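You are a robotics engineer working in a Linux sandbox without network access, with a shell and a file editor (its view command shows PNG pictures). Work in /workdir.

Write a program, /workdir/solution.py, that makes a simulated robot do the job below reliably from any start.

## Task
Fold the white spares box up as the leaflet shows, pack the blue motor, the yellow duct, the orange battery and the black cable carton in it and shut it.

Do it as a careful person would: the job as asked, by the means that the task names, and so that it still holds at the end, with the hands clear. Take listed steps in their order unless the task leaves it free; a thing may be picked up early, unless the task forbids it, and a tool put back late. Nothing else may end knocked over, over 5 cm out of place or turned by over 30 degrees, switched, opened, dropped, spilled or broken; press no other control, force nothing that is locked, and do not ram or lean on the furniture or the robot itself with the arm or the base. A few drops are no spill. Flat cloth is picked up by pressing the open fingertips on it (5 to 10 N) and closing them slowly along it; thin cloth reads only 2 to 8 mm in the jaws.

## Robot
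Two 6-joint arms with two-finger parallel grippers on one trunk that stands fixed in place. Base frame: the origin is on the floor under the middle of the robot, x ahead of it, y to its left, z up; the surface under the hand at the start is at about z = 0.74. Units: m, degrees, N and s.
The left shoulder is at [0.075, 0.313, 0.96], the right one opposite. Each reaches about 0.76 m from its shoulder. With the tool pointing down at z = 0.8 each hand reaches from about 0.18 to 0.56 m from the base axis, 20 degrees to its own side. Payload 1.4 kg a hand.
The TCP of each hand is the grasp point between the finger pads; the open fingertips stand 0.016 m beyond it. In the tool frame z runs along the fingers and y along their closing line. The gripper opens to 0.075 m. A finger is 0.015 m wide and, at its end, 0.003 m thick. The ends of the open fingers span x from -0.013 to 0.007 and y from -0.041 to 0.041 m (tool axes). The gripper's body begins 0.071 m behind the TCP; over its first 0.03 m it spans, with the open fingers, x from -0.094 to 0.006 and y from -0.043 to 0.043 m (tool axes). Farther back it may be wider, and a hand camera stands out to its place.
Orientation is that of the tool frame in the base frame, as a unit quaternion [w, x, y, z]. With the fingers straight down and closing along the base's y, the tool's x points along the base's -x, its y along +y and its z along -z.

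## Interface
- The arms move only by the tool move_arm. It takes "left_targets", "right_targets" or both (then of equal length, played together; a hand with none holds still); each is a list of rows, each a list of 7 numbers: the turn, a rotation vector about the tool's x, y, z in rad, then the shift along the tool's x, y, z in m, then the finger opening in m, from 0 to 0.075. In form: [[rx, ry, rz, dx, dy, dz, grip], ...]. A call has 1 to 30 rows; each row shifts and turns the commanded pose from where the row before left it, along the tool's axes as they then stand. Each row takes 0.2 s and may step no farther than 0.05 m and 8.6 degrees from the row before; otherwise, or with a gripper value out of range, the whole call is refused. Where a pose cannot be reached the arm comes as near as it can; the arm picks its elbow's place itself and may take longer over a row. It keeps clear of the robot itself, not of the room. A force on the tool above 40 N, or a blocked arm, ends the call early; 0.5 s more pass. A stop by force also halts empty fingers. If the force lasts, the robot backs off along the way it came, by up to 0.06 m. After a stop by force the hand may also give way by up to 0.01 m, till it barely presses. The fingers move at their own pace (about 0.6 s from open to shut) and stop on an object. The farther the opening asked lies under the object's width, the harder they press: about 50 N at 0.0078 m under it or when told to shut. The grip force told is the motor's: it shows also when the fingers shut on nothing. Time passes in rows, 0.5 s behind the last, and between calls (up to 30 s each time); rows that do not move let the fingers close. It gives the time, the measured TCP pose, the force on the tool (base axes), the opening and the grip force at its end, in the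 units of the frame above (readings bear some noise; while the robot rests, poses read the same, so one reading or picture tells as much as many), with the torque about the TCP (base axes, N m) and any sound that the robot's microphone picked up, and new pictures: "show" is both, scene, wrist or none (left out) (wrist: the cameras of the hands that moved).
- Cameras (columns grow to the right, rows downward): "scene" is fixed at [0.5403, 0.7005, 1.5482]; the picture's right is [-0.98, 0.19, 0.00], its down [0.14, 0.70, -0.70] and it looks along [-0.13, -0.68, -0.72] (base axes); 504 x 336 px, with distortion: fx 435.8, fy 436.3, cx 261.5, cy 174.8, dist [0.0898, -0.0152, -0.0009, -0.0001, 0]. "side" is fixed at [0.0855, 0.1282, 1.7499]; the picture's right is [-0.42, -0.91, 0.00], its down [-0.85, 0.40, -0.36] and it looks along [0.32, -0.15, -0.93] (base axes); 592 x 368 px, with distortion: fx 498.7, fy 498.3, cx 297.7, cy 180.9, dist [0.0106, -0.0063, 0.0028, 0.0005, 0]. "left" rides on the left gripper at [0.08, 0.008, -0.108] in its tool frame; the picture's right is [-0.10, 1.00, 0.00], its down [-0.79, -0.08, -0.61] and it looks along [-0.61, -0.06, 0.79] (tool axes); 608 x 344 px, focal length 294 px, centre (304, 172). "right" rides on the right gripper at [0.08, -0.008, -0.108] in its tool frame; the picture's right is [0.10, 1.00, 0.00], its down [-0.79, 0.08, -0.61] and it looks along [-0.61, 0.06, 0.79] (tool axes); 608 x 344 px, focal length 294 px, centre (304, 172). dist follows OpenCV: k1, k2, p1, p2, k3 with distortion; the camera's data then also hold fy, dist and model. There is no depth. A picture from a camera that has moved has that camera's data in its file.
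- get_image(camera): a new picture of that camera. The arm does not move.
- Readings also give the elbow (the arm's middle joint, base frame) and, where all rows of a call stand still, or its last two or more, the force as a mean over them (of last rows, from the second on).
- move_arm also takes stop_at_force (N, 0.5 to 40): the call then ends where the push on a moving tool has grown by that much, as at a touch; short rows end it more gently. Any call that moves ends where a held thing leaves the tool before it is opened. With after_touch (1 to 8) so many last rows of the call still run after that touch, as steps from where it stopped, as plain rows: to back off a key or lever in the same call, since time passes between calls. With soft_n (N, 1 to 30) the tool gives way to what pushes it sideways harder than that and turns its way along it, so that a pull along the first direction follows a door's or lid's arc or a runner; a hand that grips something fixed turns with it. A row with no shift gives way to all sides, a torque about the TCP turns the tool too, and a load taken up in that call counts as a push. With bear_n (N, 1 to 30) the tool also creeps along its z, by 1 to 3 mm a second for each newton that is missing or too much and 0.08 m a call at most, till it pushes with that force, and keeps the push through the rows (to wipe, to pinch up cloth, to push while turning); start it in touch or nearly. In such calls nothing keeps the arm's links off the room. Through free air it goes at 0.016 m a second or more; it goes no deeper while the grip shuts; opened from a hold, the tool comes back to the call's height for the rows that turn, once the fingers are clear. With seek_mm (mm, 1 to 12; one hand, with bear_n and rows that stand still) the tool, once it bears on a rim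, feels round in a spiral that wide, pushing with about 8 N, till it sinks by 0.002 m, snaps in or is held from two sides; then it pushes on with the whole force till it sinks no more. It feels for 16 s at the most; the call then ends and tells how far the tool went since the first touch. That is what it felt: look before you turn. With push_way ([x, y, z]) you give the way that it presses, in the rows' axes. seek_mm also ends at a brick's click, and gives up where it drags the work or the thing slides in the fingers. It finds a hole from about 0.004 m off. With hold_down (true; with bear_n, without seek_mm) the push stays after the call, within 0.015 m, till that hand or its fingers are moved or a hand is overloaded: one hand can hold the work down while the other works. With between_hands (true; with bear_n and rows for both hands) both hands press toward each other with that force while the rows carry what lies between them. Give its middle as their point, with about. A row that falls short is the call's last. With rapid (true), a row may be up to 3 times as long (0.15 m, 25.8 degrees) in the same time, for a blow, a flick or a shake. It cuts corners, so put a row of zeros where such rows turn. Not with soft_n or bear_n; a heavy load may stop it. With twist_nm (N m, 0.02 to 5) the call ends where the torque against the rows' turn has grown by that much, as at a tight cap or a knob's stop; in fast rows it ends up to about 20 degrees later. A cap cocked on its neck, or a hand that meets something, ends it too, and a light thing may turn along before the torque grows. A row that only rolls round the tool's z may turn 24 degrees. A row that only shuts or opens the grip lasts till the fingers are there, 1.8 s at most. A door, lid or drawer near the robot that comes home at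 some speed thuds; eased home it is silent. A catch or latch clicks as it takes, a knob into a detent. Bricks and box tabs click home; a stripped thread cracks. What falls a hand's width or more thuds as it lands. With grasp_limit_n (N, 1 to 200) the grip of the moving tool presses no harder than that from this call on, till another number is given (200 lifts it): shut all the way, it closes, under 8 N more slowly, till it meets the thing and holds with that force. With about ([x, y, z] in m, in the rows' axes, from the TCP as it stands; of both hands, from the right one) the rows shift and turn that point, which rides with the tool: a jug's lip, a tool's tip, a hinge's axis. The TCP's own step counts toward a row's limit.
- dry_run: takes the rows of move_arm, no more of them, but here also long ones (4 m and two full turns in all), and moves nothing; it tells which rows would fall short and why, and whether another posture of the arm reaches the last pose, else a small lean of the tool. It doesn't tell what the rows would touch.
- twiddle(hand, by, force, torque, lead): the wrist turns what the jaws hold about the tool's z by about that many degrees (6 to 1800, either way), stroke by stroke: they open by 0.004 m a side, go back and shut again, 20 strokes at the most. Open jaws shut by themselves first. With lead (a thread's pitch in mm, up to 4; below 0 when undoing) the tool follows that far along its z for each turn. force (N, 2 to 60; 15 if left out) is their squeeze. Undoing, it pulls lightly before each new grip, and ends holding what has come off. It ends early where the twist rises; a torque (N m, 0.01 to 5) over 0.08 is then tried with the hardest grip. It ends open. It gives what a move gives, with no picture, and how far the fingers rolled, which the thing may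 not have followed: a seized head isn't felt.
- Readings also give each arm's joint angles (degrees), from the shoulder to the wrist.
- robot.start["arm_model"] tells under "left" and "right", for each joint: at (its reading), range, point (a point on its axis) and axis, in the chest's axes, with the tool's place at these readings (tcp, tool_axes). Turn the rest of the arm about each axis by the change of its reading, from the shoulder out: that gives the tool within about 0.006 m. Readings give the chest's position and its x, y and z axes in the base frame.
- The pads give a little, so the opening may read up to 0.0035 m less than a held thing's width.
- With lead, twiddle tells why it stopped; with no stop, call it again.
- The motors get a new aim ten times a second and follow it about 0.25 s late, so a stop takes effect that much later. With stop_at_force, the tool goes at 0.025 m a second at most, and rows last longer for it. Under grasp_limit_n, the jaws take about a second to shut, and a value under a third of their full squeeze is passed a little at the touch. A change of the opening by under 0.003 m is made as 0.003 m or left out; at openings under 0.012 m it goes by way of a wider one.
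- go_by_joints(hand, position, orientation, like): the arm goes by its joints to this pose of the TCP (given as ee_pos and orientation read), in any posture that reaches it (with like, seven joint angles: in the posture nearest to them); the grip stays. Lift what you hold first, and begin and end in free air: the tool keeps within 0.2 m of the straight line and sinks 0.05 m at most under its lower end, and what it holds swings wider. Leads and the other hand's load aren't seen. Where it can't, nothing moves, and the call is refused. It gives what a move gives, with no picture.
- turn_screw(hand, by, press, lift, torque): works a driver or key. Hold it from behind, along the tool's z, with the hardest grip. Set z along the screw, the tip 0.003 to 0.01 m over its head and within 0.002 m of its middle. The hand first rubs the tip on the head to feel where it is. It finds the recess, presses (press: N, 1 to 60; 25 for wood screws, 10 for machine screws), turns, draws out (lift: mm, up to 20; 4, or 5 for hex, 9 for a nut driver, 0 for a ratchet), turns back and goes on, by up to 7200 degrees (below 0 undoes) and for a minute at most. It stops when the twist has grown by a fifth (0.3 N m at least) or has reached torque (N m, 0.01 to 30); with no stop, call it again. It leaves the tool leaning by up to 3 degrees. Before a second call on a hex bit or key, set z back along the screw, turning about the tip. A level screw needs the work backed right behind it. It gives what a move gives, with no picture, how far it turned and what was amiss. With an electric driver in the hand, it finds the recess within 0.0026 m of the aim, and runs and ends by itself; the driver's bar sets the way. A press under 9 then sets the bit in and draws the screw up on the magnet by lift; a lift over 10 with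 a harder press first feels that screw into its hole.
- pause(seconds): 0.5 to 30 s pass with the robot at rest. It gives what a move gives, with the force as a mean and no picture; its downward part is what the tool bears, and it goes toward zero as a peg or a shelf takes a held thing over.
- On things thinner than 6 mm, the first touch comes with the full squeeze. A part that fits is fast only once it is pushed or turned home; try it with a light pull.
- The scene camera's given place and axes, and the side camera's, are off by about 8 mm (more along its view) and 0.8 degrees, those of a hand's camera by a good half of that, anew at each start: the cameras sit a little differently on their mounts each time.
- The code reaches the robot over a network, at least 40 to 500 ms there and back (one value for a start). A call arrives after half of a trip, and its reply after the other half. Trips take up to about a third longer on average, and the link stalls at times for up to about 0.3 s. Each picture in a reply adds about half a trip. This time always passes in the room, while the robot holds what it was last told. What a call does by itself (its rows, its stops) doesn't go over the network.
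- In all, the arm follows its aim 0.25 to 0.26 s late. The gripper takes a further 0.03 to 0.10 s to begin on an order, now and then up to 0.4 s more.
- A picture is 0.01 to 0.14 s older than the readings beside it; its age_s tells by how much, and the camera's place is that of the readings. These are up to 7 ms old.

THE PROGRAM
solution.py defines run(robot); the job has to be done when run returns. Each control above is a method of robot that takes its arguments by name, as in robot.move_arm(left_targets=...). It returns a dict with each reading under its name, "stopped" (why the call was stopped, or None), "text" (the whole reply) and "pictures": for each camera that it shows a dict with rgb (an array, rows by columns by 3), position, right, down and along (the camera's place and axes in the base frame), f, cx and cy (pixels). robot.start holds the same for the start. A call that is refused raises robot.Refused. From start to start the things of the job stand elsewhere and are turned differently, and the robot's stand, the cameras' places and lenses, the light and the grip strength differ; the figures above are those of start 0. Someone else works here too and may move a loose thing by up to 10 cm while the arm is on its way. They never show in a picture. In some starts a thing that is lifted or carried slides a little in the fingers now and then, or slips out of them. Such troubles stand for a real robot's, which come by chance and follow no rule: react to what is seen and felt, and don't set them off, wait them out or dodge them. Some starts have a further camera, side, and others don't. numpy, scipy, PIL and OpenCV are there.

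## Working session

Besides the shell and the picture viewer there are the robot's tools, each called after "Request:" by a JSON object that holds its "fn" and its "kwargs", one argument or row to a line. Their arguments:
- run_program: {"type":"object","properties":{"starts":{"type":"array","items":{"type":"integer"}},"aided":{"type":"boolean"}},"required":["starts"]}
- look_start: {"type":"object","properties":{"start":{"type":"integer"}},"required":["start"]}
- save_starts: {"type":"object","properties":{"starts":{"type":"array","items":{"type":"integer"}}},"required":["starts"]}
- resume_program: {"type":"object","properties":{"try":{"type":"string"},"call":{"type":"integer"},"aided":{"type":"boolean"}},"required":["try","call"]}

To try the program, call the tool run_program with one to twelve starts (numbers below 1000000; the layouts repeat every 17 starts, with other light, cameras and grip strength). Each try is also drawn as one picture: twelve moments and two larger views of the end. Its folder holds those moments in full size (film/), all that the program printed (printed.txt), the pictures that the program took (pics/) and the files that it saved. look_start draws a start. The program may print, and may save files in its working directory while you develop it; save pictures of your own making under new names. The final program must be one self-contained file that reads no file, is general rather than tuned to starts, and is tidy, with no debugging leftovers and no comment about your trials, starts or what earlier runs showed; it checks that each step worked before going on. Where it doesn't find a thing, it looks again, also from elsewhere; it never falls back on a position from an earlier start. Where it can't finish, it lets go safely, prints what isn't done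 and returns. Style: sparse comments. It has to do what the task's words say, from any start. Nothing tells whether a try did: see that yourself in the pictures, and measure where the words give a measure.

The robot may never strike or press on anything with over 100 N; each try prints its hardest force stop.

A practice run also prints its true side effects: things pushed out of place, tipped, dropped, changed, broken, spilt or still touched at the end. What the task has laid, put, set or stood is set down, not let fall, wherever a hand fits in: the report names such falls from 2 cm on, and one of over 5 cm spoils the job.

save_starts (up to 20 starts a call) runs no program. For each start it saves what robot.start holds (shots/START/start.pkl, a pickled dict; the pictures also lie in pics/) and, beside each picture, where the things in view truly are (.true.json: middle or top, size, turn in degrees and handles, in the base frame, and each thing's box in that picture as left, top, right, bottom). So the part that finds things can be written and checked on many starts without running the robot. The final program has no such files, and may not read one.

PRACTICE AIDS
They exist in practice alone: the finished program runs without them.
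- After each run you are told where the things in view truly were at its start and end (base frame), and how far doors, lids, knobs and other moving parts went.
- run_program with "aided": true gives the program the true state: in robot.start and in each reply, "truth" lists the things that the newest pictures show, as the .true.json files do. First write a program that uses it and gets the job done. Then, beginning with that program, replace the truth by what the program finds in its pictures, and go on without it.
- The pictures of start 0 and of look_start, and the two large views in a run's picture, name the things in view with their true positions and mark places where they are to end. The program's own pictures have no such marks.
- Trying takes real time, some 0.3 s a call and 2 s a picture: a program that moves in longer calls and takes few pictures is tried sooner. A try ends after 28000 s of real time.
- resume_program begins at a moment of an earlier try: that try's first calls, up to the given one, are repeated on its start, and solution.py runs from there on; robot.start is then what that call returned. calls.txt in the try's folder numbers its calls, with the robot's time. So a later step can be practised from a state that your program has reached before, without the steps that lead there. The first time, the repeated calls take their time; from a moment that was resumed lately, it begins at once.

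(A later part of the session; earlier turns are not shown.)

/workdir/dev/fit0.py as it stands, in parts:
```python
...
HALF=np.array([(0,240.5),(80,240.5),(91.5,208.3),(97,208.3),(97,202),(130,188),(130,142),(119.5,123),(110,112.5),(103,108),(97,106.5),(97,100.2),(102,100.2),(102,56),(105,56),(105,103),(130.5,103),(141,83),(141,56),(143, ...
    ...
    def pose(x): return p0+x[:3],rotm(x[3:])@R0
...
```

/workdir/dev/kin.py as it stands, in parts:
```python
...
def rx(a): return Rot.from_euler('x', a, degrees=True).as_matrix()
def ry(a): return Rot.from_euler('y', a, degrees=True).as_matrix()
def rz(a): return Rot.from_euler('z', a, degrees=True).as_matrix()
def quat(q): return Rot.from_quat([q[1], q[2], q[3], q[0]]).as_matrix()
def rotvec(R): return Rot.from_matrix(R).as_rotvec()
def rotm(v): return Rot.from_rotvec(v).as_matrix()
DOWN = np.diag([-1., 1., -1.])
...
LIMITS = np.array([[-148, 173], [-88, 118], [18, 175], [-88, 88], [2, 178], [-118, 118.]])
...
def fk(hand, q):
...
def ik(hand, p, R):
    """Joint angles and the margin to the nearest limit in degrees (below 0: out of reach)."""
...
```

```bash
cd /workdir; cat > dev/a3.py <<'E'
import sys; sys.path.insert(0,'dev')
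from kin import *
import pickle
from scipy.optimize import least_squares
np.set_printoptions(precision=2,suppress=True,linewidth=200)
O=pickle.load(open('v/cal.pkl','rb'))
O=[o for o in O if o['n']>140 and o['e']<0.4]
def grav(q):
    q=np.radians(q);a,b,c=q[1],q[1]+q[2],q[1]+q[2]+q[3]
    t4=1.0*0.13*np.sin(c);t3=t4+(1.7*0.2)*np.sin(b-0.24);t2=t3+2.6*0.22*np.sin(a)
    return np.array([0,t2,t3,t4,0,0])*9.8
for s in (13,14):
  for h in ('right','left'):
    L=[o for o in O if o['s']==s and o['h']==h]
    for o in L:
        o['q6']=np.array(o['q'])[[0,1,3,4,5,6]];p,R=fk(h,o['q6']);o['cp']=R.T@(o['p0']-p);o['cR']=R.T@o['R0']
    cp=np.mean([o['cp'] for o in L],0);cR=Rot.from_matrix([o['cR'] for o in L]).mean().as_matrix()
    print(s,h,len(L),cp*1000,np.round(cR,4).tolist())
    def res(x,use,prior=True):
        x=x*use;out=[]
        for o in L:
            p0,R0=o['p0']-o['R0']@cR.T@cp,o['R0']@cR.T
            q=ik(h,p0,R0)[0]
            e=np.clip((o['qs'][-1]-q)/[0.3,0.85,0.6,0.42,0.42,0.4],-1,1)
            p,R=fk(h,q+x[:6]+x[18]*grav(q)/5+x[19]*e)
            Rb=rotm(np.radians(x[9:12]));b=np.array([0.06,0.3 if h=='left' else -0.3,0.92]);p=b+Rb@(p-b)+x[6:9]/1000;R=Rb@R
            pc=p+R@(cp+x[12:15]/1000);Rc=R@rotm(np.radians(x[15:18]))@cR
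            dR=o['R']@Rc.T
            out.append(np.r_[(o['p']+dR@(p-pc)-p)*1000,np.degrees(rotvec(dR))*3])
        return np.r_[np.ravel(out),x/np.r_[[3]*6,[20]*3,[2]*3,[4]*3,[.5]*3,1,1]] if prior else np.array(out)
    for name,idx in [('dq',range(6)),('dq+cam',[*range(6),*range(12,18)]),('base+cam',range(6,18)),('dq+t+cam',[*range(9),*range(12,18)]),('dq+cam+g+bl',[*range(6),*range(12,20)]),('all',range(20))]:
        use=np.zeros(20);use[list(idx)]=1
        r=least_squares(res,np.zeros(20),args=(use,),loss='soft_l1');e=res(r.x,use,False)
        print('  %-12s'%name,np.sqrt((e**2).mean(0))/[1,1,1,3,3,3],(r.x*use)[list(idx)].round(1))
E
python3 dev/a3.py
```

```text
13 right 14 [  79.14   -8.15 -107.15] [[0.0967, -0.7877, -0.6084], [0.9953, 0.0755, 0.0605], [-0.0017, -0.6114, 0.7913]]
  dq           [6.66 3.24 4.66 0.39 0.37 0.24] [ 0.6 -4.6  6.1 -5.2  1.4  0.4]
  dq+cam       [2.53 1.7  3.17 0.48 0.29 0.21] [ 1.2 -2.1  3.6 -4.9  0.8  0.9 10.5 -0.5 -9.3  0.9 -0.2  0. ]
  base+cam     [1.51 2.01 4.34 0.53 0.38 0.28] [ -4.1   0.9 -26.    1.   -3.1   0.6   7.2   0.  -11.    0.8  -0.4   0.5]
  dq+t+cam     [1.32 1.16 1.13 0.39 0.27 0.24] [  0.6   0.4  -0.   -4.1   1.    0.4 -15.2  -3.3   0.5   8.2  -2.  -11.5   0.4   0.1   0.1]
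  dq+cam+g+bl  [2.01 1.75 2.51 0.34 0.31 0.14] [ 1.2 -4.9  3.1 -4.7  0.9  1.   9.1 -1.3 -6.4  0.7 -0.   0.1  1.5 -0.1]
  all          [1.02 0.97 1.04 0.27 0.21 0.14] [  0.3   0.6  -0.2  -3.8   0.6   0.3 -15.1  -2.5  -2.3   0.2  -1.3   0.1   7.   -2.5 -10.2   0.4   0.2   0.1   0.3  -0.1]
13 left 13 [  80.07    7.62 -108.22] [[-0.0974, -0.7879, -0.6081], [0.9952, -0.0763, -0.0605], [0.0013, -0.6111, 0.7916]]
  dq           [1.05 2.1  0.6  0.32 0.42 0.24] [ 0.5 -0.8  2.1 -2.8  0.5  1.8]
  dq+cam       [1.01 1.71 0.83 0.24 0.29 0.2 ] [ 0.2 -0.5  0.7 -1.7 -0.1  1.5  3.8 -2.2  2.6 -0.6  0.   0. ]
  base+cam     [1.24 1.5  1.06 0.38 0.28 0.19] [-5.2 -6.3 -8.7 -0.6 -1.   0.7  1.4 -1.9  2.1 -0.3 -0.1 -0.6]
  dq+t+cam     [1.15 1.03 0.41 0.25 0.18 0.2 ] [-0.6 -0.1  0.3 -1.8  0.   0.8 -7.9 -3.6  1.6  1.6 -0.3  3.6 -0.3  0.2 -0. ]
  dq+cam+g+bl  [0.68 1.64 0.84 0.21 0.28 0.17] [ 0.2 -1.3  0.6 -1.9 -0.   1.5  3.4 -2.2  2.6 -0.6  0.1  0.   0.5 -0.1]
  all          [0.79 0.99 0.43 0.22 0.16 0.16] [-0.3  0.4 -0.2 -2.1 -0.2  0.9 -9.6 -2.   4.2  0.2 -0.2  0.2  1.5  0.4  3.7 -0.2  0.2 -0.   0.1 -0.1]
14 right 12 [  79.86   -8.66 -107.36] [[0.098, -0.7866, -0.6097], [0.9952, 0.0774, 0.0602], [-0.0002, -0.6126, 0.7904]]
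  dq           [1.82 2.59 1.49 0.3  0.39 0.29] [ 0.1  1.6 -1.   1.6  0.5 -0.2]
  dq+cam       [1.32 2.16 1.17 0.24 0.36 0.3 ] [-0.5  1.1 -0.6  1.1  0.5 -0.6 -0.8  2.8  1.4 -0.3  0.8 -0.1]
  base+cam     [1.13 1.92 1.5  0.27 0.36 0.28] [ 3.9 -6.1  2.5 -0.9  0.9  0.3 -0.3  4.9 -0.6 -0.1  1.   0.1]
  dq+t+cam     [0.76 1.48 0.97 0.22 0.29 0.27] [ 0.4  0.2  0.2  1.3  0.2  0.2  7.9 -4.4 -4.3 -1.   4.3 -0.2  0.1  0.6 -0.1]
  dq+cam+g+bl  [1.42 1.77 0.98 0.23 0.36 0.19] [-0.4  1.4 -0.5  1.4  0.6 -0.7 -1.4  2.5  2.2 -0.2  0.6 -0.1 -0.3 -0.2]
  all          [0.62 1.16 0.61 0.23 0.27 0.12] [ 0.3  0.   0.1  1.6 -0.3  0.2  8.2 -4.4 -6.4 -0.3 -0.8  0.1 -2.   3.7  0.5  0.1  0.6 -0.1  0.2 -0.2]
14 left 13 [  80.      8.02 -108.18] [[-0.0972, -0.7874, -0.6088], [0.9953, -0.0775, -0.0587], [-0.001, -0.6116, 0.7912]]
  dq           [1.8  3.04 2.12 0.43 0.21 0.34] [-1.2  2.3 -2.5  3.4 -0.2  0.5]
  dq+cam       [1.97 1.42 1.28 0.39 0.2  0.36] [-1.1  0.5 -0.7  2.8 -0.3  0.6 -4.6  2.5  5.2 -0.   0.6 -0.1]
  base+cam     [2.   1.54 2.08 0.78 0.25 0.43] [ 2.4  7.1 15.4  1.8  1.3  0.  -1.6 -1.1  4.7  0.5  1.  -1.8]
  dq+t+cam     [1.21 1.12 0.99 0.41 0.17 0.34] [-0.4 -0.6  0.7  2.7 -0.3  1.2 10.9  0.4 -5.3 -2.1  0.6  1.4 -0.2  0.3 -0.1]
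  dq+cam+g+bl  [1.89 1.47 0.98 0.44 0.2  0.22] [-0.9  1.4 -0.9  3.  -0.2  0.7 -3.7  3.1  4.   0.   0.4 -0.1 -0.4 -0.1]
  all          [1.37 0.9  0.66 0.42 0.13 0.24] [-0.2  0.8  0.2  2.3 -0.7  1.4  8.5  2.5 -1.   0.3 -0.6  0.1 -2.2  2.   1.4 -0.   0.3 -0.1 -0.1 -0.1]
```

```bash
cd /workdir
python3 - <<'E'
import pickle,numpy as np,cv2
D=pickle.load(open('runs/004_start13/log.pkl','rb'))
ims=[]
for i in (2,7,12,22,27,37,47,78,83,93,113):
    l=D['log'][i];h=l['h'];print(i,l['r'][h+'_finger_gap'])
    ims.append(l['r']['pictures'][h]['rgb'][...,::-1])
W=np.vstack([np.hstack(ims[k:k+3]) for k in (0,3,6)])
cv2.imwrite('v/a.png',W)
E
```

```text
2 0.0
7 0.0749
12 0.0296
22 0.0
27 0.0
37 0.03
47 0.0746
78 0.03
83 0.0
93 0.0
113 0.03
```

View /workdir/v/a.png

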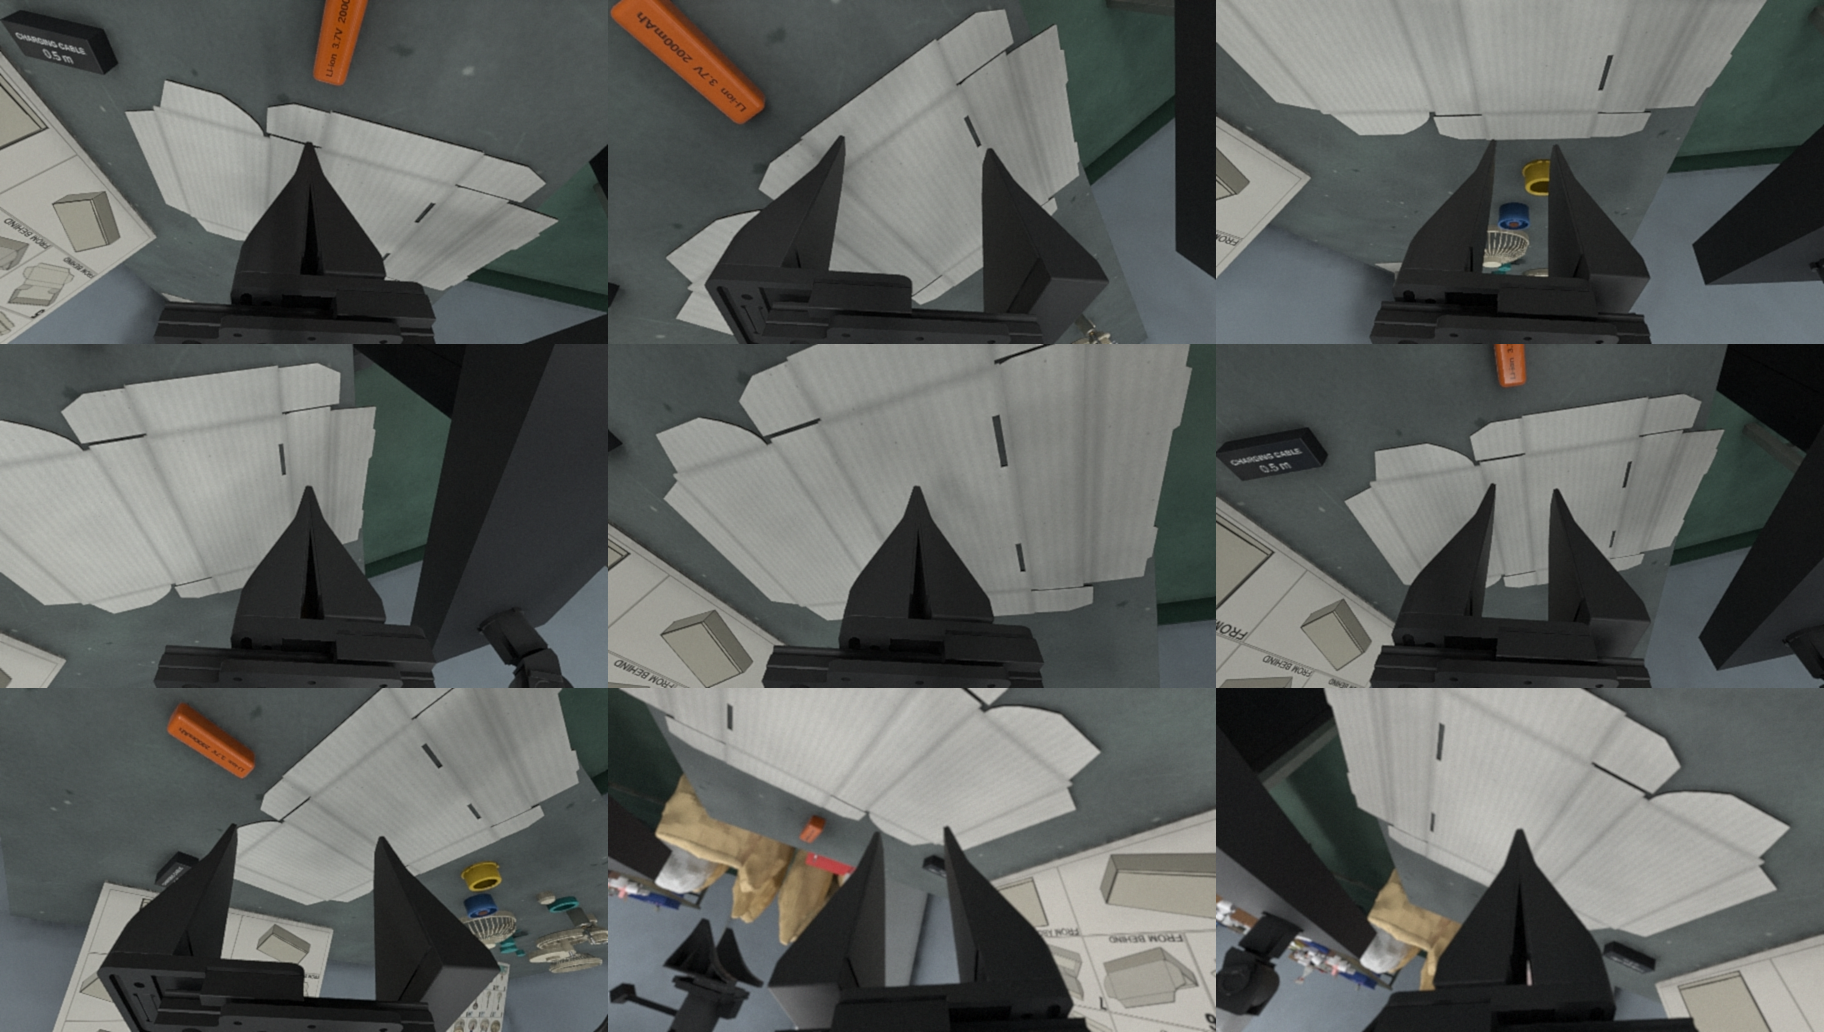

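```bash
cd /workdir; cat > dev/tips.py <<'E'
import sys; sys.path.insert(0,'dev')
from kin import *
import pickle,cv2
from scipy.ndimage import map_coordinates
np.set_printoptions(precision=2,suppress=True,linewidth=200)
def find_tips(rgb):
    g=cv2.GaussianBlur(rgb.max(2).astype(np.float32),(0,0),0.6);out=[]
    for x0,x1 in ((190,290),(330,430)):
        w=g[105:200,x0:x1]
        dark=np.percentile(w[-25:],10);bg=np.percentile(w[:45],50)
        m=(w<(dark+bg)/2).astype(np.uint8);n,lab=cv2.connectedComponents(m)
        k=np.bincount(lab[-1][lab[-1]>0]).argmax();ys,xs=np.nonzero(lab==k);y=ys.min();x=xs[ys<=y+2].mean()
        x+=x0;y+=105
        U,V=np.meshgrid(x+np.arange(-8,8.01,.125),y+np.arange(-6,8.01,.125));z=map_coordinates(g,[V,U],order=1)
        bg=np.median(z[:16]);m=z<(bg+np.percentile(z,3))/2
        top=V[m].min();sel=m&(V<top+4)&(V>top+1);out.append([U[sel].mean()+.5,top+.5,bg/dark])
    return np.array(out)
def tips3(c,gap):
    t=find_tips(c['rgb']);ray=np.c_[(t[:,0]-c['cx'])/c['f'],(t[:,1]-c['cy'])/c['f'],[1,1]]
    z=(gap+0.003)*0.9982/np.linalg.norm(ray[1]-ray[0]);return ray.mean(0)*z,np.degrees(np.arctan2(*(ray[1]-ray[0])[1::-1])),t
if __name__=='__main__':
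  for h in ('left','right'):
    A=[]
    for s in range(17):
        d=pickle.load(open(f'shots/{s}/start.pkl','rb'));c=d['pictures'][h]
        try: m,a,t=tips3(c,d[h+'_finger_gap'])
        except Exception as e: continue
        w=c['position']+np.array([c['right'],c['down'],c['along']]).T@m
        e=quat(d[h+'_orientation']).T@(w-d[h+'_ee_pos'])*1000;A.append(e)
        print(h,s,e,round(a,1),t.ravel(),c['f'])
    print(np.median(A,0))
  for s in (13,14):
    D=pickle.load(open(f'runs/004_start{s}/log.pkl','rb'))
    for i,l in enumerate(D['log']):
        h=l['h'];r=l['r']
        if h not in r.get('pictures',{}) or r[h+'_finger_gap']<0.07: continue
        c=r['pictures'][h];m,a,t=tips3(c,r[h+'_finger_gap'])
        w=c['position']+np.array([c['right'],c['down'],c['along']]).T@m
        print(s,h,quat(r[h+'_orientation']).T@(w-r[h+'_ee_pos'])*1000,t.ravel(),r[h+'_finger_gap'])
E
python3 dev/tips.py
```

```text
left 0 [-0.79  4.99 15.33] -5.2 [237.01 155.25   2.51 392.15 141.25   2.19] 293.7
left 1 [ 6.08  4.66 14.32] -5.2 [230.75 144.5    5.16 391.88 129.88   1.98] 293.7
left 2 [ 9.56  3.35 17.53] -5.3 [229.1  134.88   3.28 389.43 120.12   2.75] 293.7
left 3 [ 8.77  1.91 16.19] -4.6 [225.07 138.38   5.49 386.1  125.38   2.63] 293.7
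left 4 [10.79  3.02 17.88] -4.8 [227.76 132.5    2.92 388.49 119.     2.13] 293.7
left 5 [ 7.14  0.93 11.15] -5.3 [222.94 146.5    5.17 387.4  131.25   1.95] 293.7
left 6 [ 2.23 -0.04 16.67] -4.8 [225.58 148.62   5.63 381.69 135.5    2.32] 293.7
left 7 [ 7.29  1.87 16.53] -4.9 [226.26 141.38   5.16 385.3  127.75   2.11] 293.7
left 8 [-19.52  17.64  85.29] 17.7 [279.9   99.5    2.48 382.32 132.25   2.68] 293.7
left 9 [-19.38  13.5   86.01] 17.2 [274.37  99.5    2.82 376.45 131.12   3.16] 293.7
left 10 [12.29  4.86  5.65] -4.9 [225.94 143.12   2.62 399.31 128.25   2.08] 293.7
left 11 [-3.97  8.89 39.67] -2.7 [251.41 131.5    4.65 387.84 125.     2.04] 293.7
left 12 [ 5.69  0.74 13.01] -4.2 [223.25 147.     5.   384.69 135.25   1.98] 293.7
left 13 [ 7.33  1.55 11.  ] -4.6 [223.   147.5    5.42 387.52 134.38   2.41] 293.7
left 14 [ 9.53  0.66 12.19] -4.8 [219.92 141.25   2.81 384.32 127.5    2.34] 293.7
left 15 [17.76 11.37  4.78] -16.0 [239.93 149.12   4.6  413.08  99.5    2.04] 293.7
left 16 [ 5.79  4.16 11.43] -5.0 [228.66 148.     5.45 391.69 133.62   2.53] 293.7
[ 7.14  3.35 15.33]
right 0 [ 4.27  1.98 30.9 ] 3.6 [233.59 122.38   2.23 379.82 131.5    3.91] 293.7
right 1 [17.35 -2.14 11.45] 14.1 [220.43 100.25   1.11 388.35 142.38   4.35] 293.7
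right 2 [12.28 -2.7  22.74] 14.9 [225.36  99.5    1.16 378.35 140.12   6.26] 293.7
right 3 [20.08 -8.63  6.17] 12.0 [200.61  99.5    1.48 378.47 137.25   1.45] 293.7
right 4 [ 14.47 -17.12  27.58] 7.3 [194.4   99.5    1.45 349.56 119.5    1.8 ] 293.7
right 5 [10.38 -2.39 12.83] 4.9 [218.15 127.12   2.22 383.13 141.25   4.06] 293.7
right 6 [ 9.54  2.01 13.01] 5.2 [227.53 128.12   2.39 391.73 143.12   4.14] 293.7
right 7 [25.72 -8.08 -7.07] 12.3 [189.53  99.5    1.37 389.45 143.25   1.75] 293.7
right 8 [-1.66 -1.26 23.55] 5.0 [225.09 135.     2.45 374.73 148.12   4.44] 293.7
right 9 [18.69 -4.8  -5.21] 8.7 [199.78 121.12   1.96 391.67 150.62   4.62] 293.7
right 10 [-32.44 -18.59  80.61] -6.3 [221.94 141.75   2.3  326.75 130.25   4.47] 293.7
right 11 [13.98 -0.39 12.2 ] 5.0 [224.   121.12   2.26 392.46 136.     3.6 ] 293.7
right 12 [ 6.21 -1.23 20.66] 4.9 [225.93 124.88   2.2  382.27 138.25   3.88] 293.7
right 13 [-1.18  2.24 22.95] 4.9 [232.86 135.5    2.57 382.5  148.38   4.68] 293.7
right 14 [ 7.1  -5.38 10.14] 5.0 [211.73 133.5    1.91 377.91 148.     4.34] 293.7
right 15 [ 6.06  1.17 21.34] 5.0 [229.1  124.88   2.59 384.21 138.38   4.85] 293.7
right 16 [21.32 -6.08 -1.79] 11.7 [202.06 107.     2.09 389.6  146.     5.02] 293.7
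[10.38 -2.39 13.01]
13 right [-1.59  1.76 22.91] [233.16 135.5    3.9  382.45 148.25   3.78] 0.0749
13 right [-0.76  2.39 23.14] [233.15 135.5    2.51 382.34 148.38   3.65] 0.0748
13 right [21.6   9.05 -8.73] [233.08 135.5    3.64 433.25 140.25   6.39] 0.0746
13 right [-0.62  1.92 23.13] [233.3  135.5    2.92 382.23 148.38   5.28] 0.0746
13 right [-1.15  1.24 23.5 ] [233.41 135.25   2.46 382.4  148.12   2.5 ] 0.0749
13 left [7.67 0.81 9.71] [222.92 147.62   5.01 388.06 134.75   3.23] 0.0749
13 left [ 7.28  0.83 10.4 ] [222.82 147.5    2.77 387.23 134.75   4.73] 0.0749
14 right [ 7.22 -5.91  9.98] [211.77 133.5    3.09 377.89 148.     3.83] 0.0749
14 right [ 7.11 -5.35 10.44] [211.84 133.38   2.06 377.75 148.     3.25] 0.0749
14 right [ 28.42   3.2  -18.  ] [211.78 133.62   4.15 434.86 133.     5.2 ] 0.0749
14 right [10.38 -7.1   6.68] [206.5  127.5    4.   377.94 148.     4.58] 0.0749
14 right [14.48 -0.68  5.18] [219.4  128.5    3.94 395.4  140.     1.91] 0.0749
14 left [19.79  5.38  1.55] [220.05 141.25   3.9  402.33 111.62   2.72] 0.0749
14 left [24.5  -4.5  -5.72] [186.67 123.88   4.13 384.17 127.75   5.59] 0.0749
```

```bash
cd /workdir; cat > dev/motion.py <<'E'

TABLE = 0.74
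TIP = np.array([-0.003, 0, 0.016])
STICK = np.array([0.3, 0.85, 0.62, 0.42, 0.42, 0.4])
HANDS = ('left', 'right')


class Trouble(Exception):
    pass


class Hand:
    """One arm. Poses are those of the point between the fingertips, as it truly lies."""

    def __init__(self, name, reading):
        self.name = name
        self.side = 1 if name == 'left' else -1
        self.fix = np.zeros(15)
        self.read(reading)
        self.aim = self.q.copy()
        self.goal = self.pose()
        self.grip = min(self.gap, 0.075)

    def read(self, reading):
        n = self.name
        p, R = np.array(reading[n + '_ee_pos']), quat(reading[n + '_orientation'])
        self.q = ik(n, p, R)[0]
        self.gap = reading[n + '_finger_gap']
        self.force = np.array(reading.get(n + '_mean force', reading[n + '_force']))

    def pose(self, q=None, fix=None):
        fix = self.fix if fix is None else fix
        p, R = fk(self.name, (self.q if q is None else q) + fix[:6])
        return p + fix[6:9] / 1000 + R @ TIP, R

    def joints(self, p, R):
        q = ik(self.name, p - self.fix[6:9] / 1000 - R @ TIP, R)[0] - self.fix[:6]
        return q, min((q - LIMITS[:, 0]).min(), (LIMITS[:, 1] - q).min())

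    def rows(self, aims, grips):
        p0, R0 = fk(self.name, self.aim)
        rows = []
        for q, grip in zip(aims, grips):
            p, R = fk(self.name, q)
            rows.append([*rotvec(R0.T @ R), *(R0.T @ (p - p0)), float(np.clip(grip, 0, 0.075))])
            p0, R0 = p, R
        self.aim = np.array(aims[-1])
        return rows

    def lead(self, poses):
        """Joint aims that run ahead of the poses by what the joints' friction holds back."""
        last = self.joints(*self.goal)[0]
        ahead = np.clip(self.aim - last, -1.5 * STICK, 1.5 * STICK)
        aims = []
        for p, R in poses:
            q, margin = self.joints(p, R)
            if margin < 0.2:
                raise Trouble(f'the {self.name} hand cannot reach {np.round(p, 3)} {np.round(q)}')
            moved = np.clip(np.abs(q - last) / 0.25, 0, 1)
            ahead += moved * (np.sign(q - last) * STICK - ahead)
            aims.append(np.clip(q + ahead, LIMITS[:, 0] + 0.1, LIMITS[:, 1] - 0.1))
            last = q
        return aims

    def trimmed(self):
        """The joint aim that should take out the present error."""
        error = self.joints(*self.goal)[0] - self.q
        ahead = self.aim - self.q
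        way = np.sign(error)
        push = error + way * np.clip(way * ahead, 0.8 * STICK, 2.5 * STICK)
        aim = np.where(np.abs(error) > 0.08, self.q + push, self.aim)
        return np.clip(aim, LIMITS[:, 0] + 0.1, LIMITS[:, 1] - 0.1)


def between(a, b, t):
    return a[0] + (b[0] - a[0]) * t, a[1] @ rotm(rotvec(a[1].T @ b[1]) * t)


class Rig:
    def __init__(self, robot):
        self.robot = robot
        self.left, self.right = self.hands = [Hand(n, robot.start) for n in HANDS]
        self.sounds = []

    def take(self, reply):
        for hand in self.hands:
            hand.read(reply)
        self.reply = reply
        for line in reply['text'].splitlines():
            if 'sound' in line or 'heard' in line or 'reach' in line or 'clear' in line:
                print('  !', line)
        if reply['stopped']:
            print('  ! stopped', reply['stopped'])
        return reply

    def send(self, aims, grips, **options):
        count = len(next(iter(aims.values())))
        for i in range(0, count, 30):
            rows = {h.name + '_targets': h.rows(aims[h][i:i + 30], grips[h][i:i + 30]) for h in aims}
            self.take(self.robot.move_arm(**rows, **{'show': 'none', **options}))

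    def move(self, paths, speed=0.12, **options):
        """Plays waypoints (position, rotation[, opening]) for one hand or, in step, for both."""
        poses = {h: [] for h in paths}
        grips = {h: [] for h in paths}
        at = {h: (*h.goal, h.grip) for h in paths}
        for step in zip(*paths.values()):
            to = {h: (np.array(w[0], float), w[1], w[2] if len(w) > 2 else at[h][2]) for h, w in zip(paths, step)}
            span = max(max(np.linalg.norm(to[h][0] - at[h][0]) / (0.2 * speed),
                           np.linalg.norm(rotvec(at[h][1].T @ to[h][1])) / min(0.11, 2.5 * speed),
                           abs(to[h][2] - at[h][2]) / (0.2 * speed)) for h in paths)
            n = max(int(np.ceil(span - 0.05)), 1)
            for h in paths:
                poses[h] += [between(at[h], to[h], (i + 1) / n) for i in range(n)]
                grips[h] += [at[h][2] + (to[h][2] - at[h][2]) * (i + 1) / n for i in range(n)]
            at = to
        self.send({h: h.lead(poses[h]) for h in paths}, grips, **options)
        for h in paths:
            h.goal, h.grip = at[h][:2], at[h][2]

    def settle(self, *hands, within=0.001, tries=4):
        for _ in range(tries):
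            off = [h for h in hands if np.linalg.norm(h.pose()[0] - h.goal[0]) > within]
            if not off:
                return
            self.send({h: [h.trimmed()] for h in off}, {h: [h.grip] for h in off})
E
cat > dev/dbg.py <<'E'

import pickle, os, sys
np.set_printoptions(precision=1, suppress=True, linewidth=200)
PARTS = ['left side', 'right side', 'left front ear', 'right front ear', 'left back ear', 'right back ear', 'front wall', 'wall top', 'inner wall', 'back wall', 'lid', 'left lid wing', 'right lid wing', 'lid flap']
SHORT = dict(zip(PARTS, 'LS RS LF RF LB RB FW WT IW BW LID LW RW FL'.split()))
def truth(r):
    T = {t['name']: t for t in r.get('truth', [])}
    b = T.get('white spares box')
    s = ' '.join('%s=%.0f' % (SHORT[p], T['white spares box ' + p]['now']) for p in PARTS if 'white spares box ' + p in T)
    return (f"box {b['centre']} yaw {b['yaw']} tilt {b['tilt']} " if b else '') + s
def status(rig, *hands):
    return ' '.join(f"{h.name[0]}: err {(h.pose()[0] - h.goal[0]) * 1000} F {h.force} gap {h.gap * 1000:.1f}" for h in hands)
def tool(yaw=0, lean=0, roll=0):
    return rz(yaw) @ rx(roll) @ ry(-lean) @ DOWN
E
cat > dev/t3.py <<'E'
def run(robot):
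    rig=Rig(robot);L,R=rig.left,rig.right
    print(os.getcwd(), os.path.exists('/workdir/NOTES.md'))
    L.fix[:9]=[-0.6,-0.1,0.3,-1.8,0,0.8,-7.9,-3.6,1.6]
    R.fix[:9]=[0.6,0.4,0,-4.1,1,0.4,-15.2,-3.3,0.5]
    for h in rig.hands: h.goal=h.pose()
    log=[]
    rig.move({L:[([0.36,0.07,0.90],tool(-90,40),0.075)],R:[([0.36,-0.12,0.84],tool(0,0),0.075)]})
    def pic(n):
        rig.settle(L,R);print(n,status(rig,L,R))
        r=robot.get_image(camera='left');log.append((n,r,L.pose(),R.pose(),L.gap,R.gap))
    pic(0)
    rig.move({R:[([0.36,-0.12,0.84],tool(0,0),0.0)]});pic(1)
    rig.move({R:[([0.36,-0.10,0.84],tool(90,0),0.0)]});pic(2)
    rig.move({R:[([0.36,-0.10,0.84],tool(90,0),0.075)]});pic(3)
    rig.move({R:[([0.36,-0.12,0.84],tool(-70,0),0.075)]});pic(4)
    rig.move({R:[([0.36,-0.12,0.84],tool(0,0),0.0)]})
    rig.move({L:[([0.36,0.10,0.85],tool(-90,20),0.0)],R:[([0.36,-0.1,0.85],tool(90,20),0.0)]})
    print(rig.reply['text'])
    for y in (0.06,0.04,0.03,0.02,0.01):
        rig.move({L:[([0.36,y,0.85],tool(-90,20))],R:[([0.36,-y,0.85],tool(90,20))]},speed=0.05)
        print(y,status(rig,L,R))
    pickle.dump(log,open('log.pkl','wb'))
E
cat dev/kin.py dev/motion.py dev/dbg.py dev/t3.py > solution.py
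```

```text
(no output)
```

Request:
{"fn": "run_program", "kwargs": {
  "starts": [13]
}}

```text
start 13: the program ran to its end; ended at 45 s after 33 calls; force stops 0; side effects: none; picture: runs/005_start13/film.png
truly, at the start (base frame, m): white spares box middle [0.365, 0.034, 0.741], turned -98.0 degrees; blue motor middle [0.445, 0.357, 0.754], turned -2.0 degrees; white spares box inside top [0.367, 0.034, 0.743], turned -98.0 degrees; yellow duct middle [0.388, 0.245, 0.753], turned -75.0 degrees; orange battery middle [0.396, -0.182, 0.75], turned -99.0 degrees; black cable carton middle [0.605, -0.148, 0.749], turned 174.0 degrees; white spares box right side middle [0.347, -0.087, 0.741], turned to 0.0 degrees (shut 90.0, open 0.0); white spares box right front ear middle [0.267, -0.075, 0.741], turned to -0.0 degrees (shut 90.0, open 0.0); white spares box left front ear middle [0.302, 0.166, 0.741], turned to -0.0 degrees (shut 90.0, open 0.0); white spares box left side middle [0.383, 0.155, 0.741], turned to 0.0 degrees (shut 90.0, open 0.0); white spares box right back ear middle [0.426, -0.098, 0.741], turned to 0.0 degrees (shut 90.0, open 0.0); white spares box front wall middle [0.286, 0.045, 0.741], turned to -0.0 degrees (shut 90.0, open 0.0); white spares box left back ear middle [0.461, 0.143, 0.741], turned to 0.0 degrees (shut 90.0, open 0.0); white spares box wall top middle [0.263, 0.049, 0.741], turned to -0.0 degrees (shut 90.0, open 0.0); white spares box inner wall middle [0.239, 0.052, 0.741], turned to -0.0 degrees (shut 90.0, open 0.0); white spares box back wall middle [0.444, 0.022, 0.741], turned to -0.0 degrees (shut 90.0, open 0.0)
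truly, at the end (base frame, m): white spares box middle [0.365, 0.034, 0.741], turned -98.0 degrees; blue motor middle [0.445, 0.357, 0.754], turned -2.0 degrees; white spares box inside top [0.367, 0.034, 0.743], turned -98.0 degrees; yellow duct middle [0.388, 0.245, 0.753], turned -75.0 degrees; orange battery middle [0.396, -0.182, 0.75], turned -99.0 degrees; black cable carton middle [0.605, -0.148, 0.749], turned 174.0 degrees; white spares box right side middle [0.347, -0.087, 0.741], turned to 0.0 degrees (shut 90.0, open 0.0); white spares box right back ear middle [0.426, -0.098, 0.741], turned to 0.0 degrees (shut 90.0, open 0.0); white spares box front wall middle [0.286, 0.045, 0.741], turned to -0.0 degrees (shut 90.0, open 0.0); white spares box left side middle [0.383, 0.155, 0.741], turned to 0.0 degrees (shut 90.0, open 0.0); white spares box right front ear middle [0.267, -0.075, 0.741], turned to -0.0 degrees (shut 90.0, open 0.0); white spares box wall top middle [0.263, 0.049, 0.741], turned to -0.0 degrees (shut 90.0, open 0.0); white spares box left front ear middle [0.302, 0.166, 0.741], turned to -0.0 degrees (shut 90.0, open 0.0); white spares box back wall middle [0.444, 0.022, 0.741], turned to -0.0 degrees (shut 90.0, open 0.0); white spares box inner wall middle [0.239, 0.052, 0.741], turned to -0.0 degrees (shut 90.0, open 0.0); white spares box left back ear middle [0.461, 0.143, 0.741], turned to 0.0 degrees (shut 90.0, open 0.0)
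truly, parts that move: white spares box right side turns from 90 (shut) to 0 (open) degrees: 0 at the start, 0 to 0 on the way, 0 at the end; white spares box right front ear turns from 90 (shut) to 0 (open) degrees: -0 at the start, -0 to -0 on the way, -0 at the end; white spares box left front ear turns from 90 (shut) to 0 (open) degrees: -0 at the start, -0 to -0 on the way, -0 at the end; white spares box left side turns from 90 (shut) to 0 (open) degrees: 0 at the start, 0 to 0 on the way, 0 at the end; white spares box right back ear turns from 90 (shut) to 0 (open) degrees: 0 at the start, 0 to 0 on the way, 0 at the end; white spares box front wall turns from 90 (shut) to 0 (open) degrees: -0 at the start, -0 to -0 on the way, -0 at the end; white spares box left back ear turns from 90 (shut) to 0 (open) degrees: 0 at the start, 0 to 0 on the way, 0 at the end; white spares box wall top turns from 90 (shut) to 0 (open) degrees: -0 at the start, -0 to -0 on the way, -0 at the end
/workdir/runs/005_start13 True
0 l: err [-0.8 -0.  -0.3] F [ 1.9 -0.3  0.3] gap 75.0 r: err [-0.7 -0.2  0.3] F [-2.5 -2.  -0.7] gap 75.0
1 l: err [-0.9 -0.  -0.3] F [ 2.3 -0.5  0.1] gap 75.0 r: err [-0.5 -0.5  0.3] F [ 2.7  0.9 -0.3] gap 0.0
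2 l: err [ 0.2  1.9 -0.3] F [ 1.2 -0.6 -0.8] gap 75.0 r: err [-0.2 -0.7 -1.7] F [-0.6 -0.6  1.3] gap 0.0
3 l: err [ 0.3 -0.3  0.8] F [ 0.1  1.  -1.3] gap 75.0 r: err [-0.7  0.2  0.6] F [ 0.6  0.1 -1.3] gap 75.0
4 l: err [ 0.5 -0.3  0. ] F [ 1.1 -0.5 -0.9] gap 75.0 r: err [-0.8 -0.8 -1. ] F [1.9 1.2 0.9] gap 75.0
time: 40.1
left_ee_pos: [0.3609, 0.1123, 0.8607]
left_orientation: [0.105, 0.705, 0.69, -0.126]
left_force: [-3.2, 1.7, -0.4]
left_torque: [-0.03, -0.01, -0.05]
left_finger_gap: 0.0
left_finger_force: 42.0
left_joint angles: [29.9, 20.3, 0.0, 107.3, 44.4, 72.9, -60.1]
left_elbow: [0.1571, 0.244, 1.208]
right_ee_pos: [0.3599, -0.1148, 0.8638]
right_orientation: [0.093, -0.693, 0.701, 0.14]
right_force: [1.8, 1.7, -0.5]
right_torque: [-0.03, -0.01, -0.06]
right_finger_gap: 0.0
right_finger_force: 41.2
right_joint angles: [29.0, 21.2, 0.0, 105.2, 47.4, 71.6, -59.3]
right_elbow: [0.161, -0.2439, 1.206]
left joints allow a turn about the tool's z of: [50.0, -190.0]
right joints allow a turn about the tool's z of: [190.0, -50.0]
chest position: [0.0002, 0.0002, 0.9601]
chest axes: [[1.0, 0.0, 0.0], [0.0, 1.0, 0.0], [0.0, 0.0, 1.0]]
0.06 l: err [-2.6  1.8 -1.6] F [-3.5  3.5 -0.4] gap 0.0 r: err [-0.5 -1.3 -2.2] F [-2.7 -2.2 -0.5] gap 0.0
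  ! left hand out of reach, approached as far as the arm can: row 1 (row 1: the arm would meet the other arm; short by 0.005 m and 0.0 degrees)
0.04 l: err [-2.  25.2 -3.2] F [-4.5  6.3  0. ] gap 0.0 r: err [ -0.6 -19.4  -4.6] F [-3.9 -7.  -2. ] gap 0.0
  ! stopped stopped in row 1 (left hand): the arm was blocked (hand on the other arm); the commanded pose is now the measured one
0.03 l: err [-2.2 36.4 -3.4] F [-0.4  0.3 -0.7] gap 0.0 r: err [ -0.8 -30.8  -4.7] F [-0.3  0.5  0.8] gap 0.0
  ! left hand out of reach, approached as far as the arm can: row 1 (row 1: the arm would meet the other arm; short by 0.005 m and 0.0 degrees)
0.02 l: err [-3.7 48.  -3.9] F [-2.8  4.2  0.9] gap 0.0 r: err [ -3.2 -39.8  -4.8] F [-5.6 -6.4 -0.9] gap 0.0
  ! stopped stopped in row 1 (left hand): the arm was blocked (hand on the other arm); the commanded pose is now the measured one
0.01 l: err [-3.6 59.4 -3.9] F [ 0.  -0.3 -0.3] gap 0.0 r: err [ -3. -51.  -5.] F [0.4 0.  0. ] gap 0.0
```

```bash
cd /workdir; python3 - <<'E'
import pickle,numpy as np,cv2,glob
D=pickle.load(open('runs/005_start13/log.pkl','rb'))
print(D[0][1].keys())
ims=[(l[1]['pictures']['left'] if 'pictures' in l[1] else l[1])['rgb'][::-1,::-1,::-1] for l in D]
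ims=[np.clip((i/255.)**0.55*255,0,255).astype(np.uint8) for i in ims]
f=sorted(glob.glob('runs/005_start13/film/*'))[-1];I=cv2.imread(f);print(I.shape)
ims.append(cv2.resize(I,(608,344)))
W=np.vstack([np.hstack(ims[k:k+3]) for k in (0,3)])
cv2.imwrite('v/a.png',W)
E
```

```text
dict_keys(['stopped', 'text', 'taken', 'pictures'])
(400, 640, 3)
```

View /workdir/v/a.png

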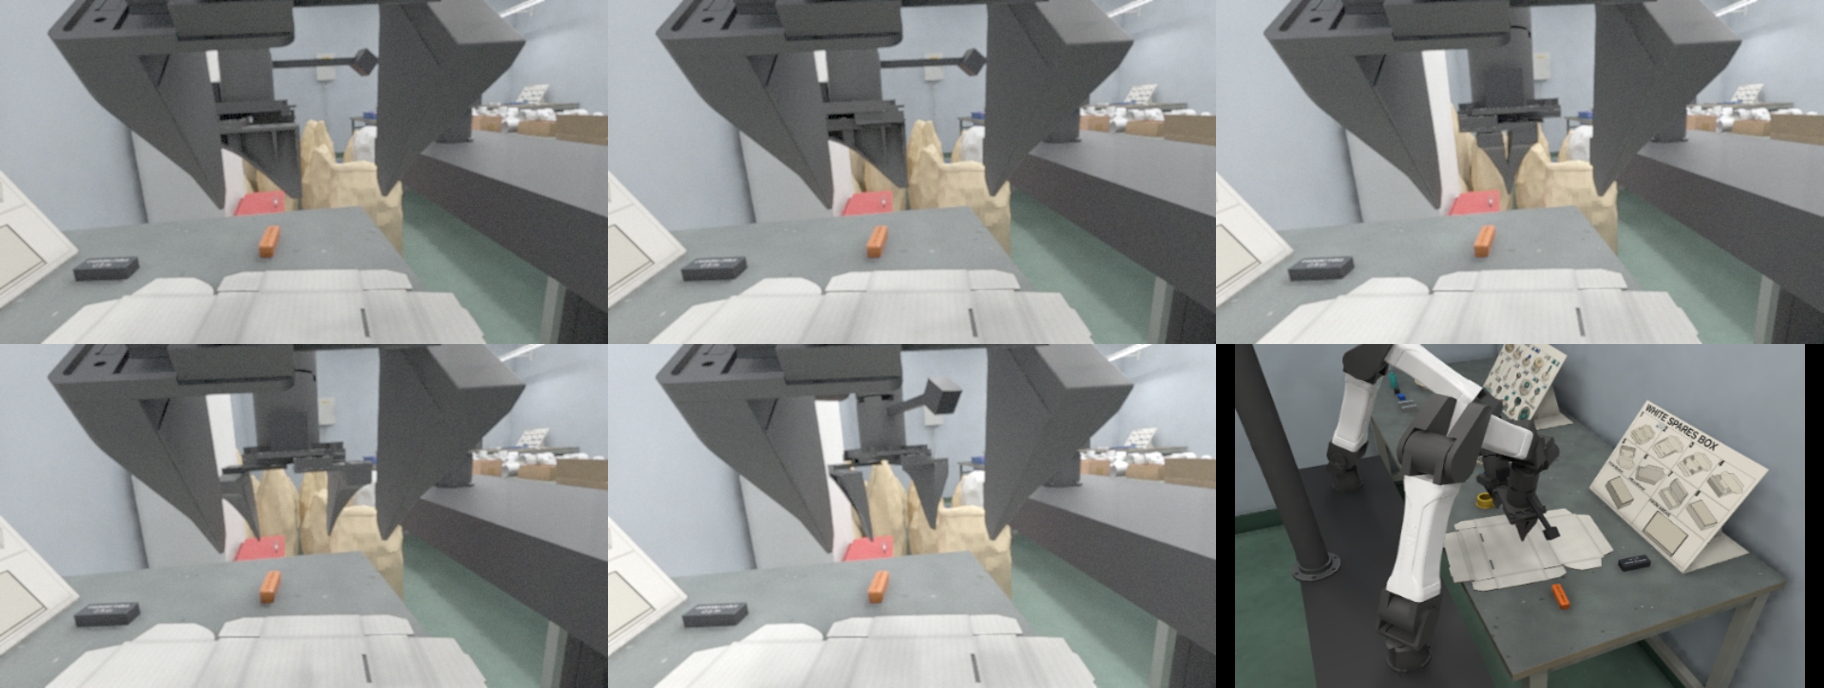

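View /workdir/runs/005_start13/film.png

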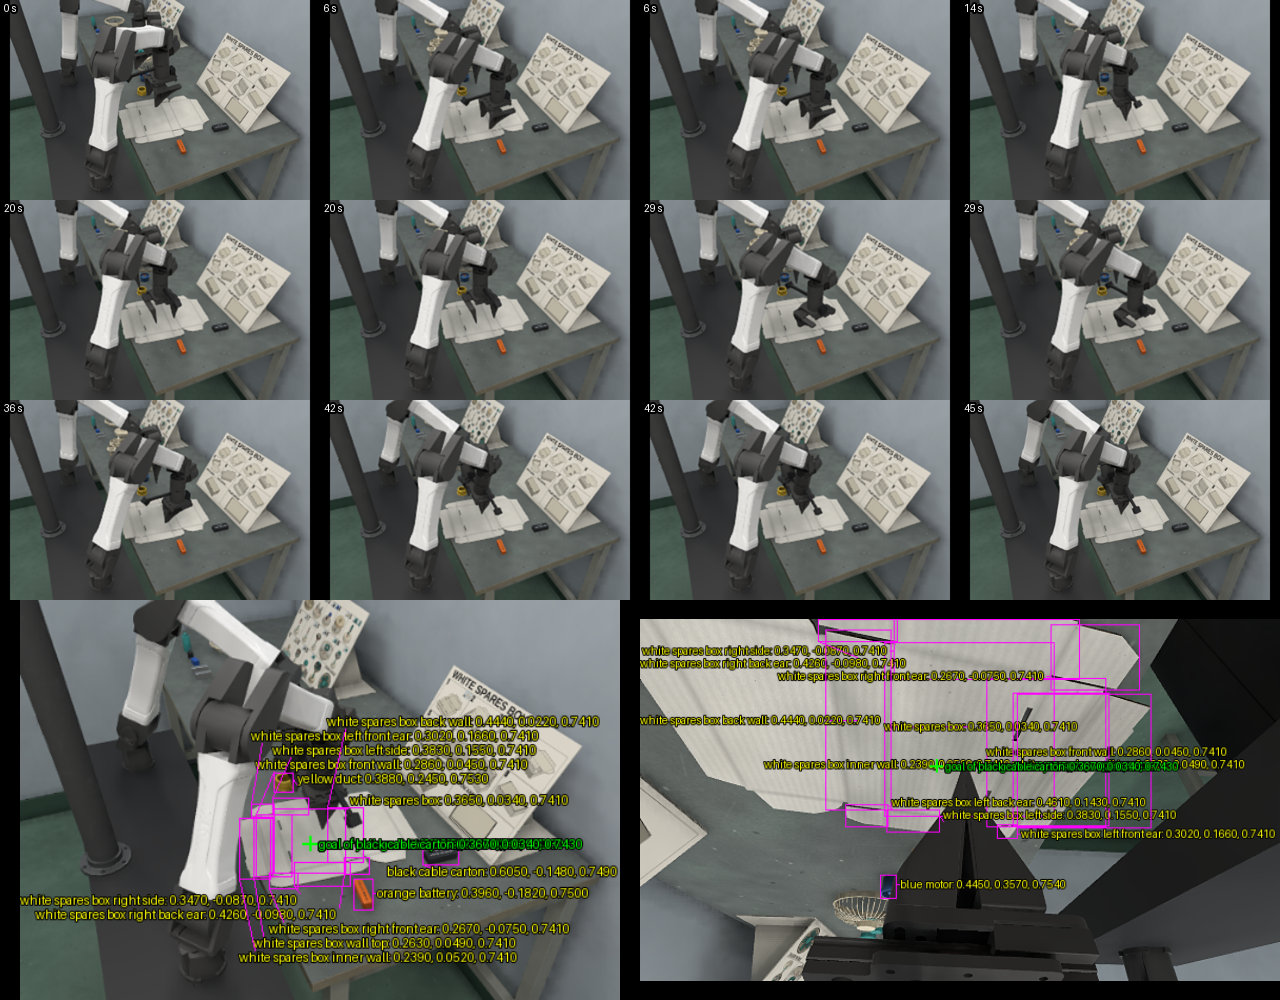

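```bash
cd /workdir; python3 - <<'E'
import sys; sys.path.insert(0,'dev')
from kin import *
import pickle,cv2
D=pickle.load(open('runs/005_start13/log.pkl','rb'))
out=[]
for k,ax,off in ((1,0,[0,0.0,0]),(2,1,[-0.03,0,0]),(3,1,[-0.03,0,0])):
    n,r,(pl,Rl),(pr,Rr),gl,gr=D[k];c=r['pictures']['left']
    cp=pl+Rl@(np.array([0.080+.0016,0.0076,-0.1082+.0036])-[-0.003,0,0.016]);cR=Rl@np.array([[-0.0974,-0.7879,-0.6081],[0.9952,-0.0763,-0.0605],[0.0013,-0.6111,0.7916]])
    S=3;a,z=np.meshgrid(np.arange(-110*S,110*S)/S/1000,np.arange(-190*S,30*S)/S/1000)
    P=np.zeros(a.shape+(3,));P[...,ax]=a;P[...,2]=z;P+=off
    W=(P-[-0.003,0,0.016])@Rr.T+pr;d=(W-cp)@cR
    I=cv2.remap(c['rgb'][...,::-1],(c['f']*d[...,0]/d[...,2]+303.5).astype('f4'),(c['f']*d[...,1]/d[...,2]+171.5).astype('f4'),cv2.INTER_CUBIC)
    I=np.clip((I/255.)**0.55*255,0,255).astype(np.uint8).copy()
    for x in range(-100,101,20):
        for y in range(-180,21,20): cv2.circle(I,((x+110)*S,(y+190)*S),1,(0,0,255),-1)
        cv2.putText(I,str(x),((x+110)*S-8,12),0,0.4,(0,255,255))
    for y in range(-160,21,20): cv2.putText(I,str(y),(0,(y+190)*S),0,0.4,(0,255,255))
    out.append(I)
cv2.imwrite('v/a.png',np.hstack(out))
E
```

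```text
(no output)
```

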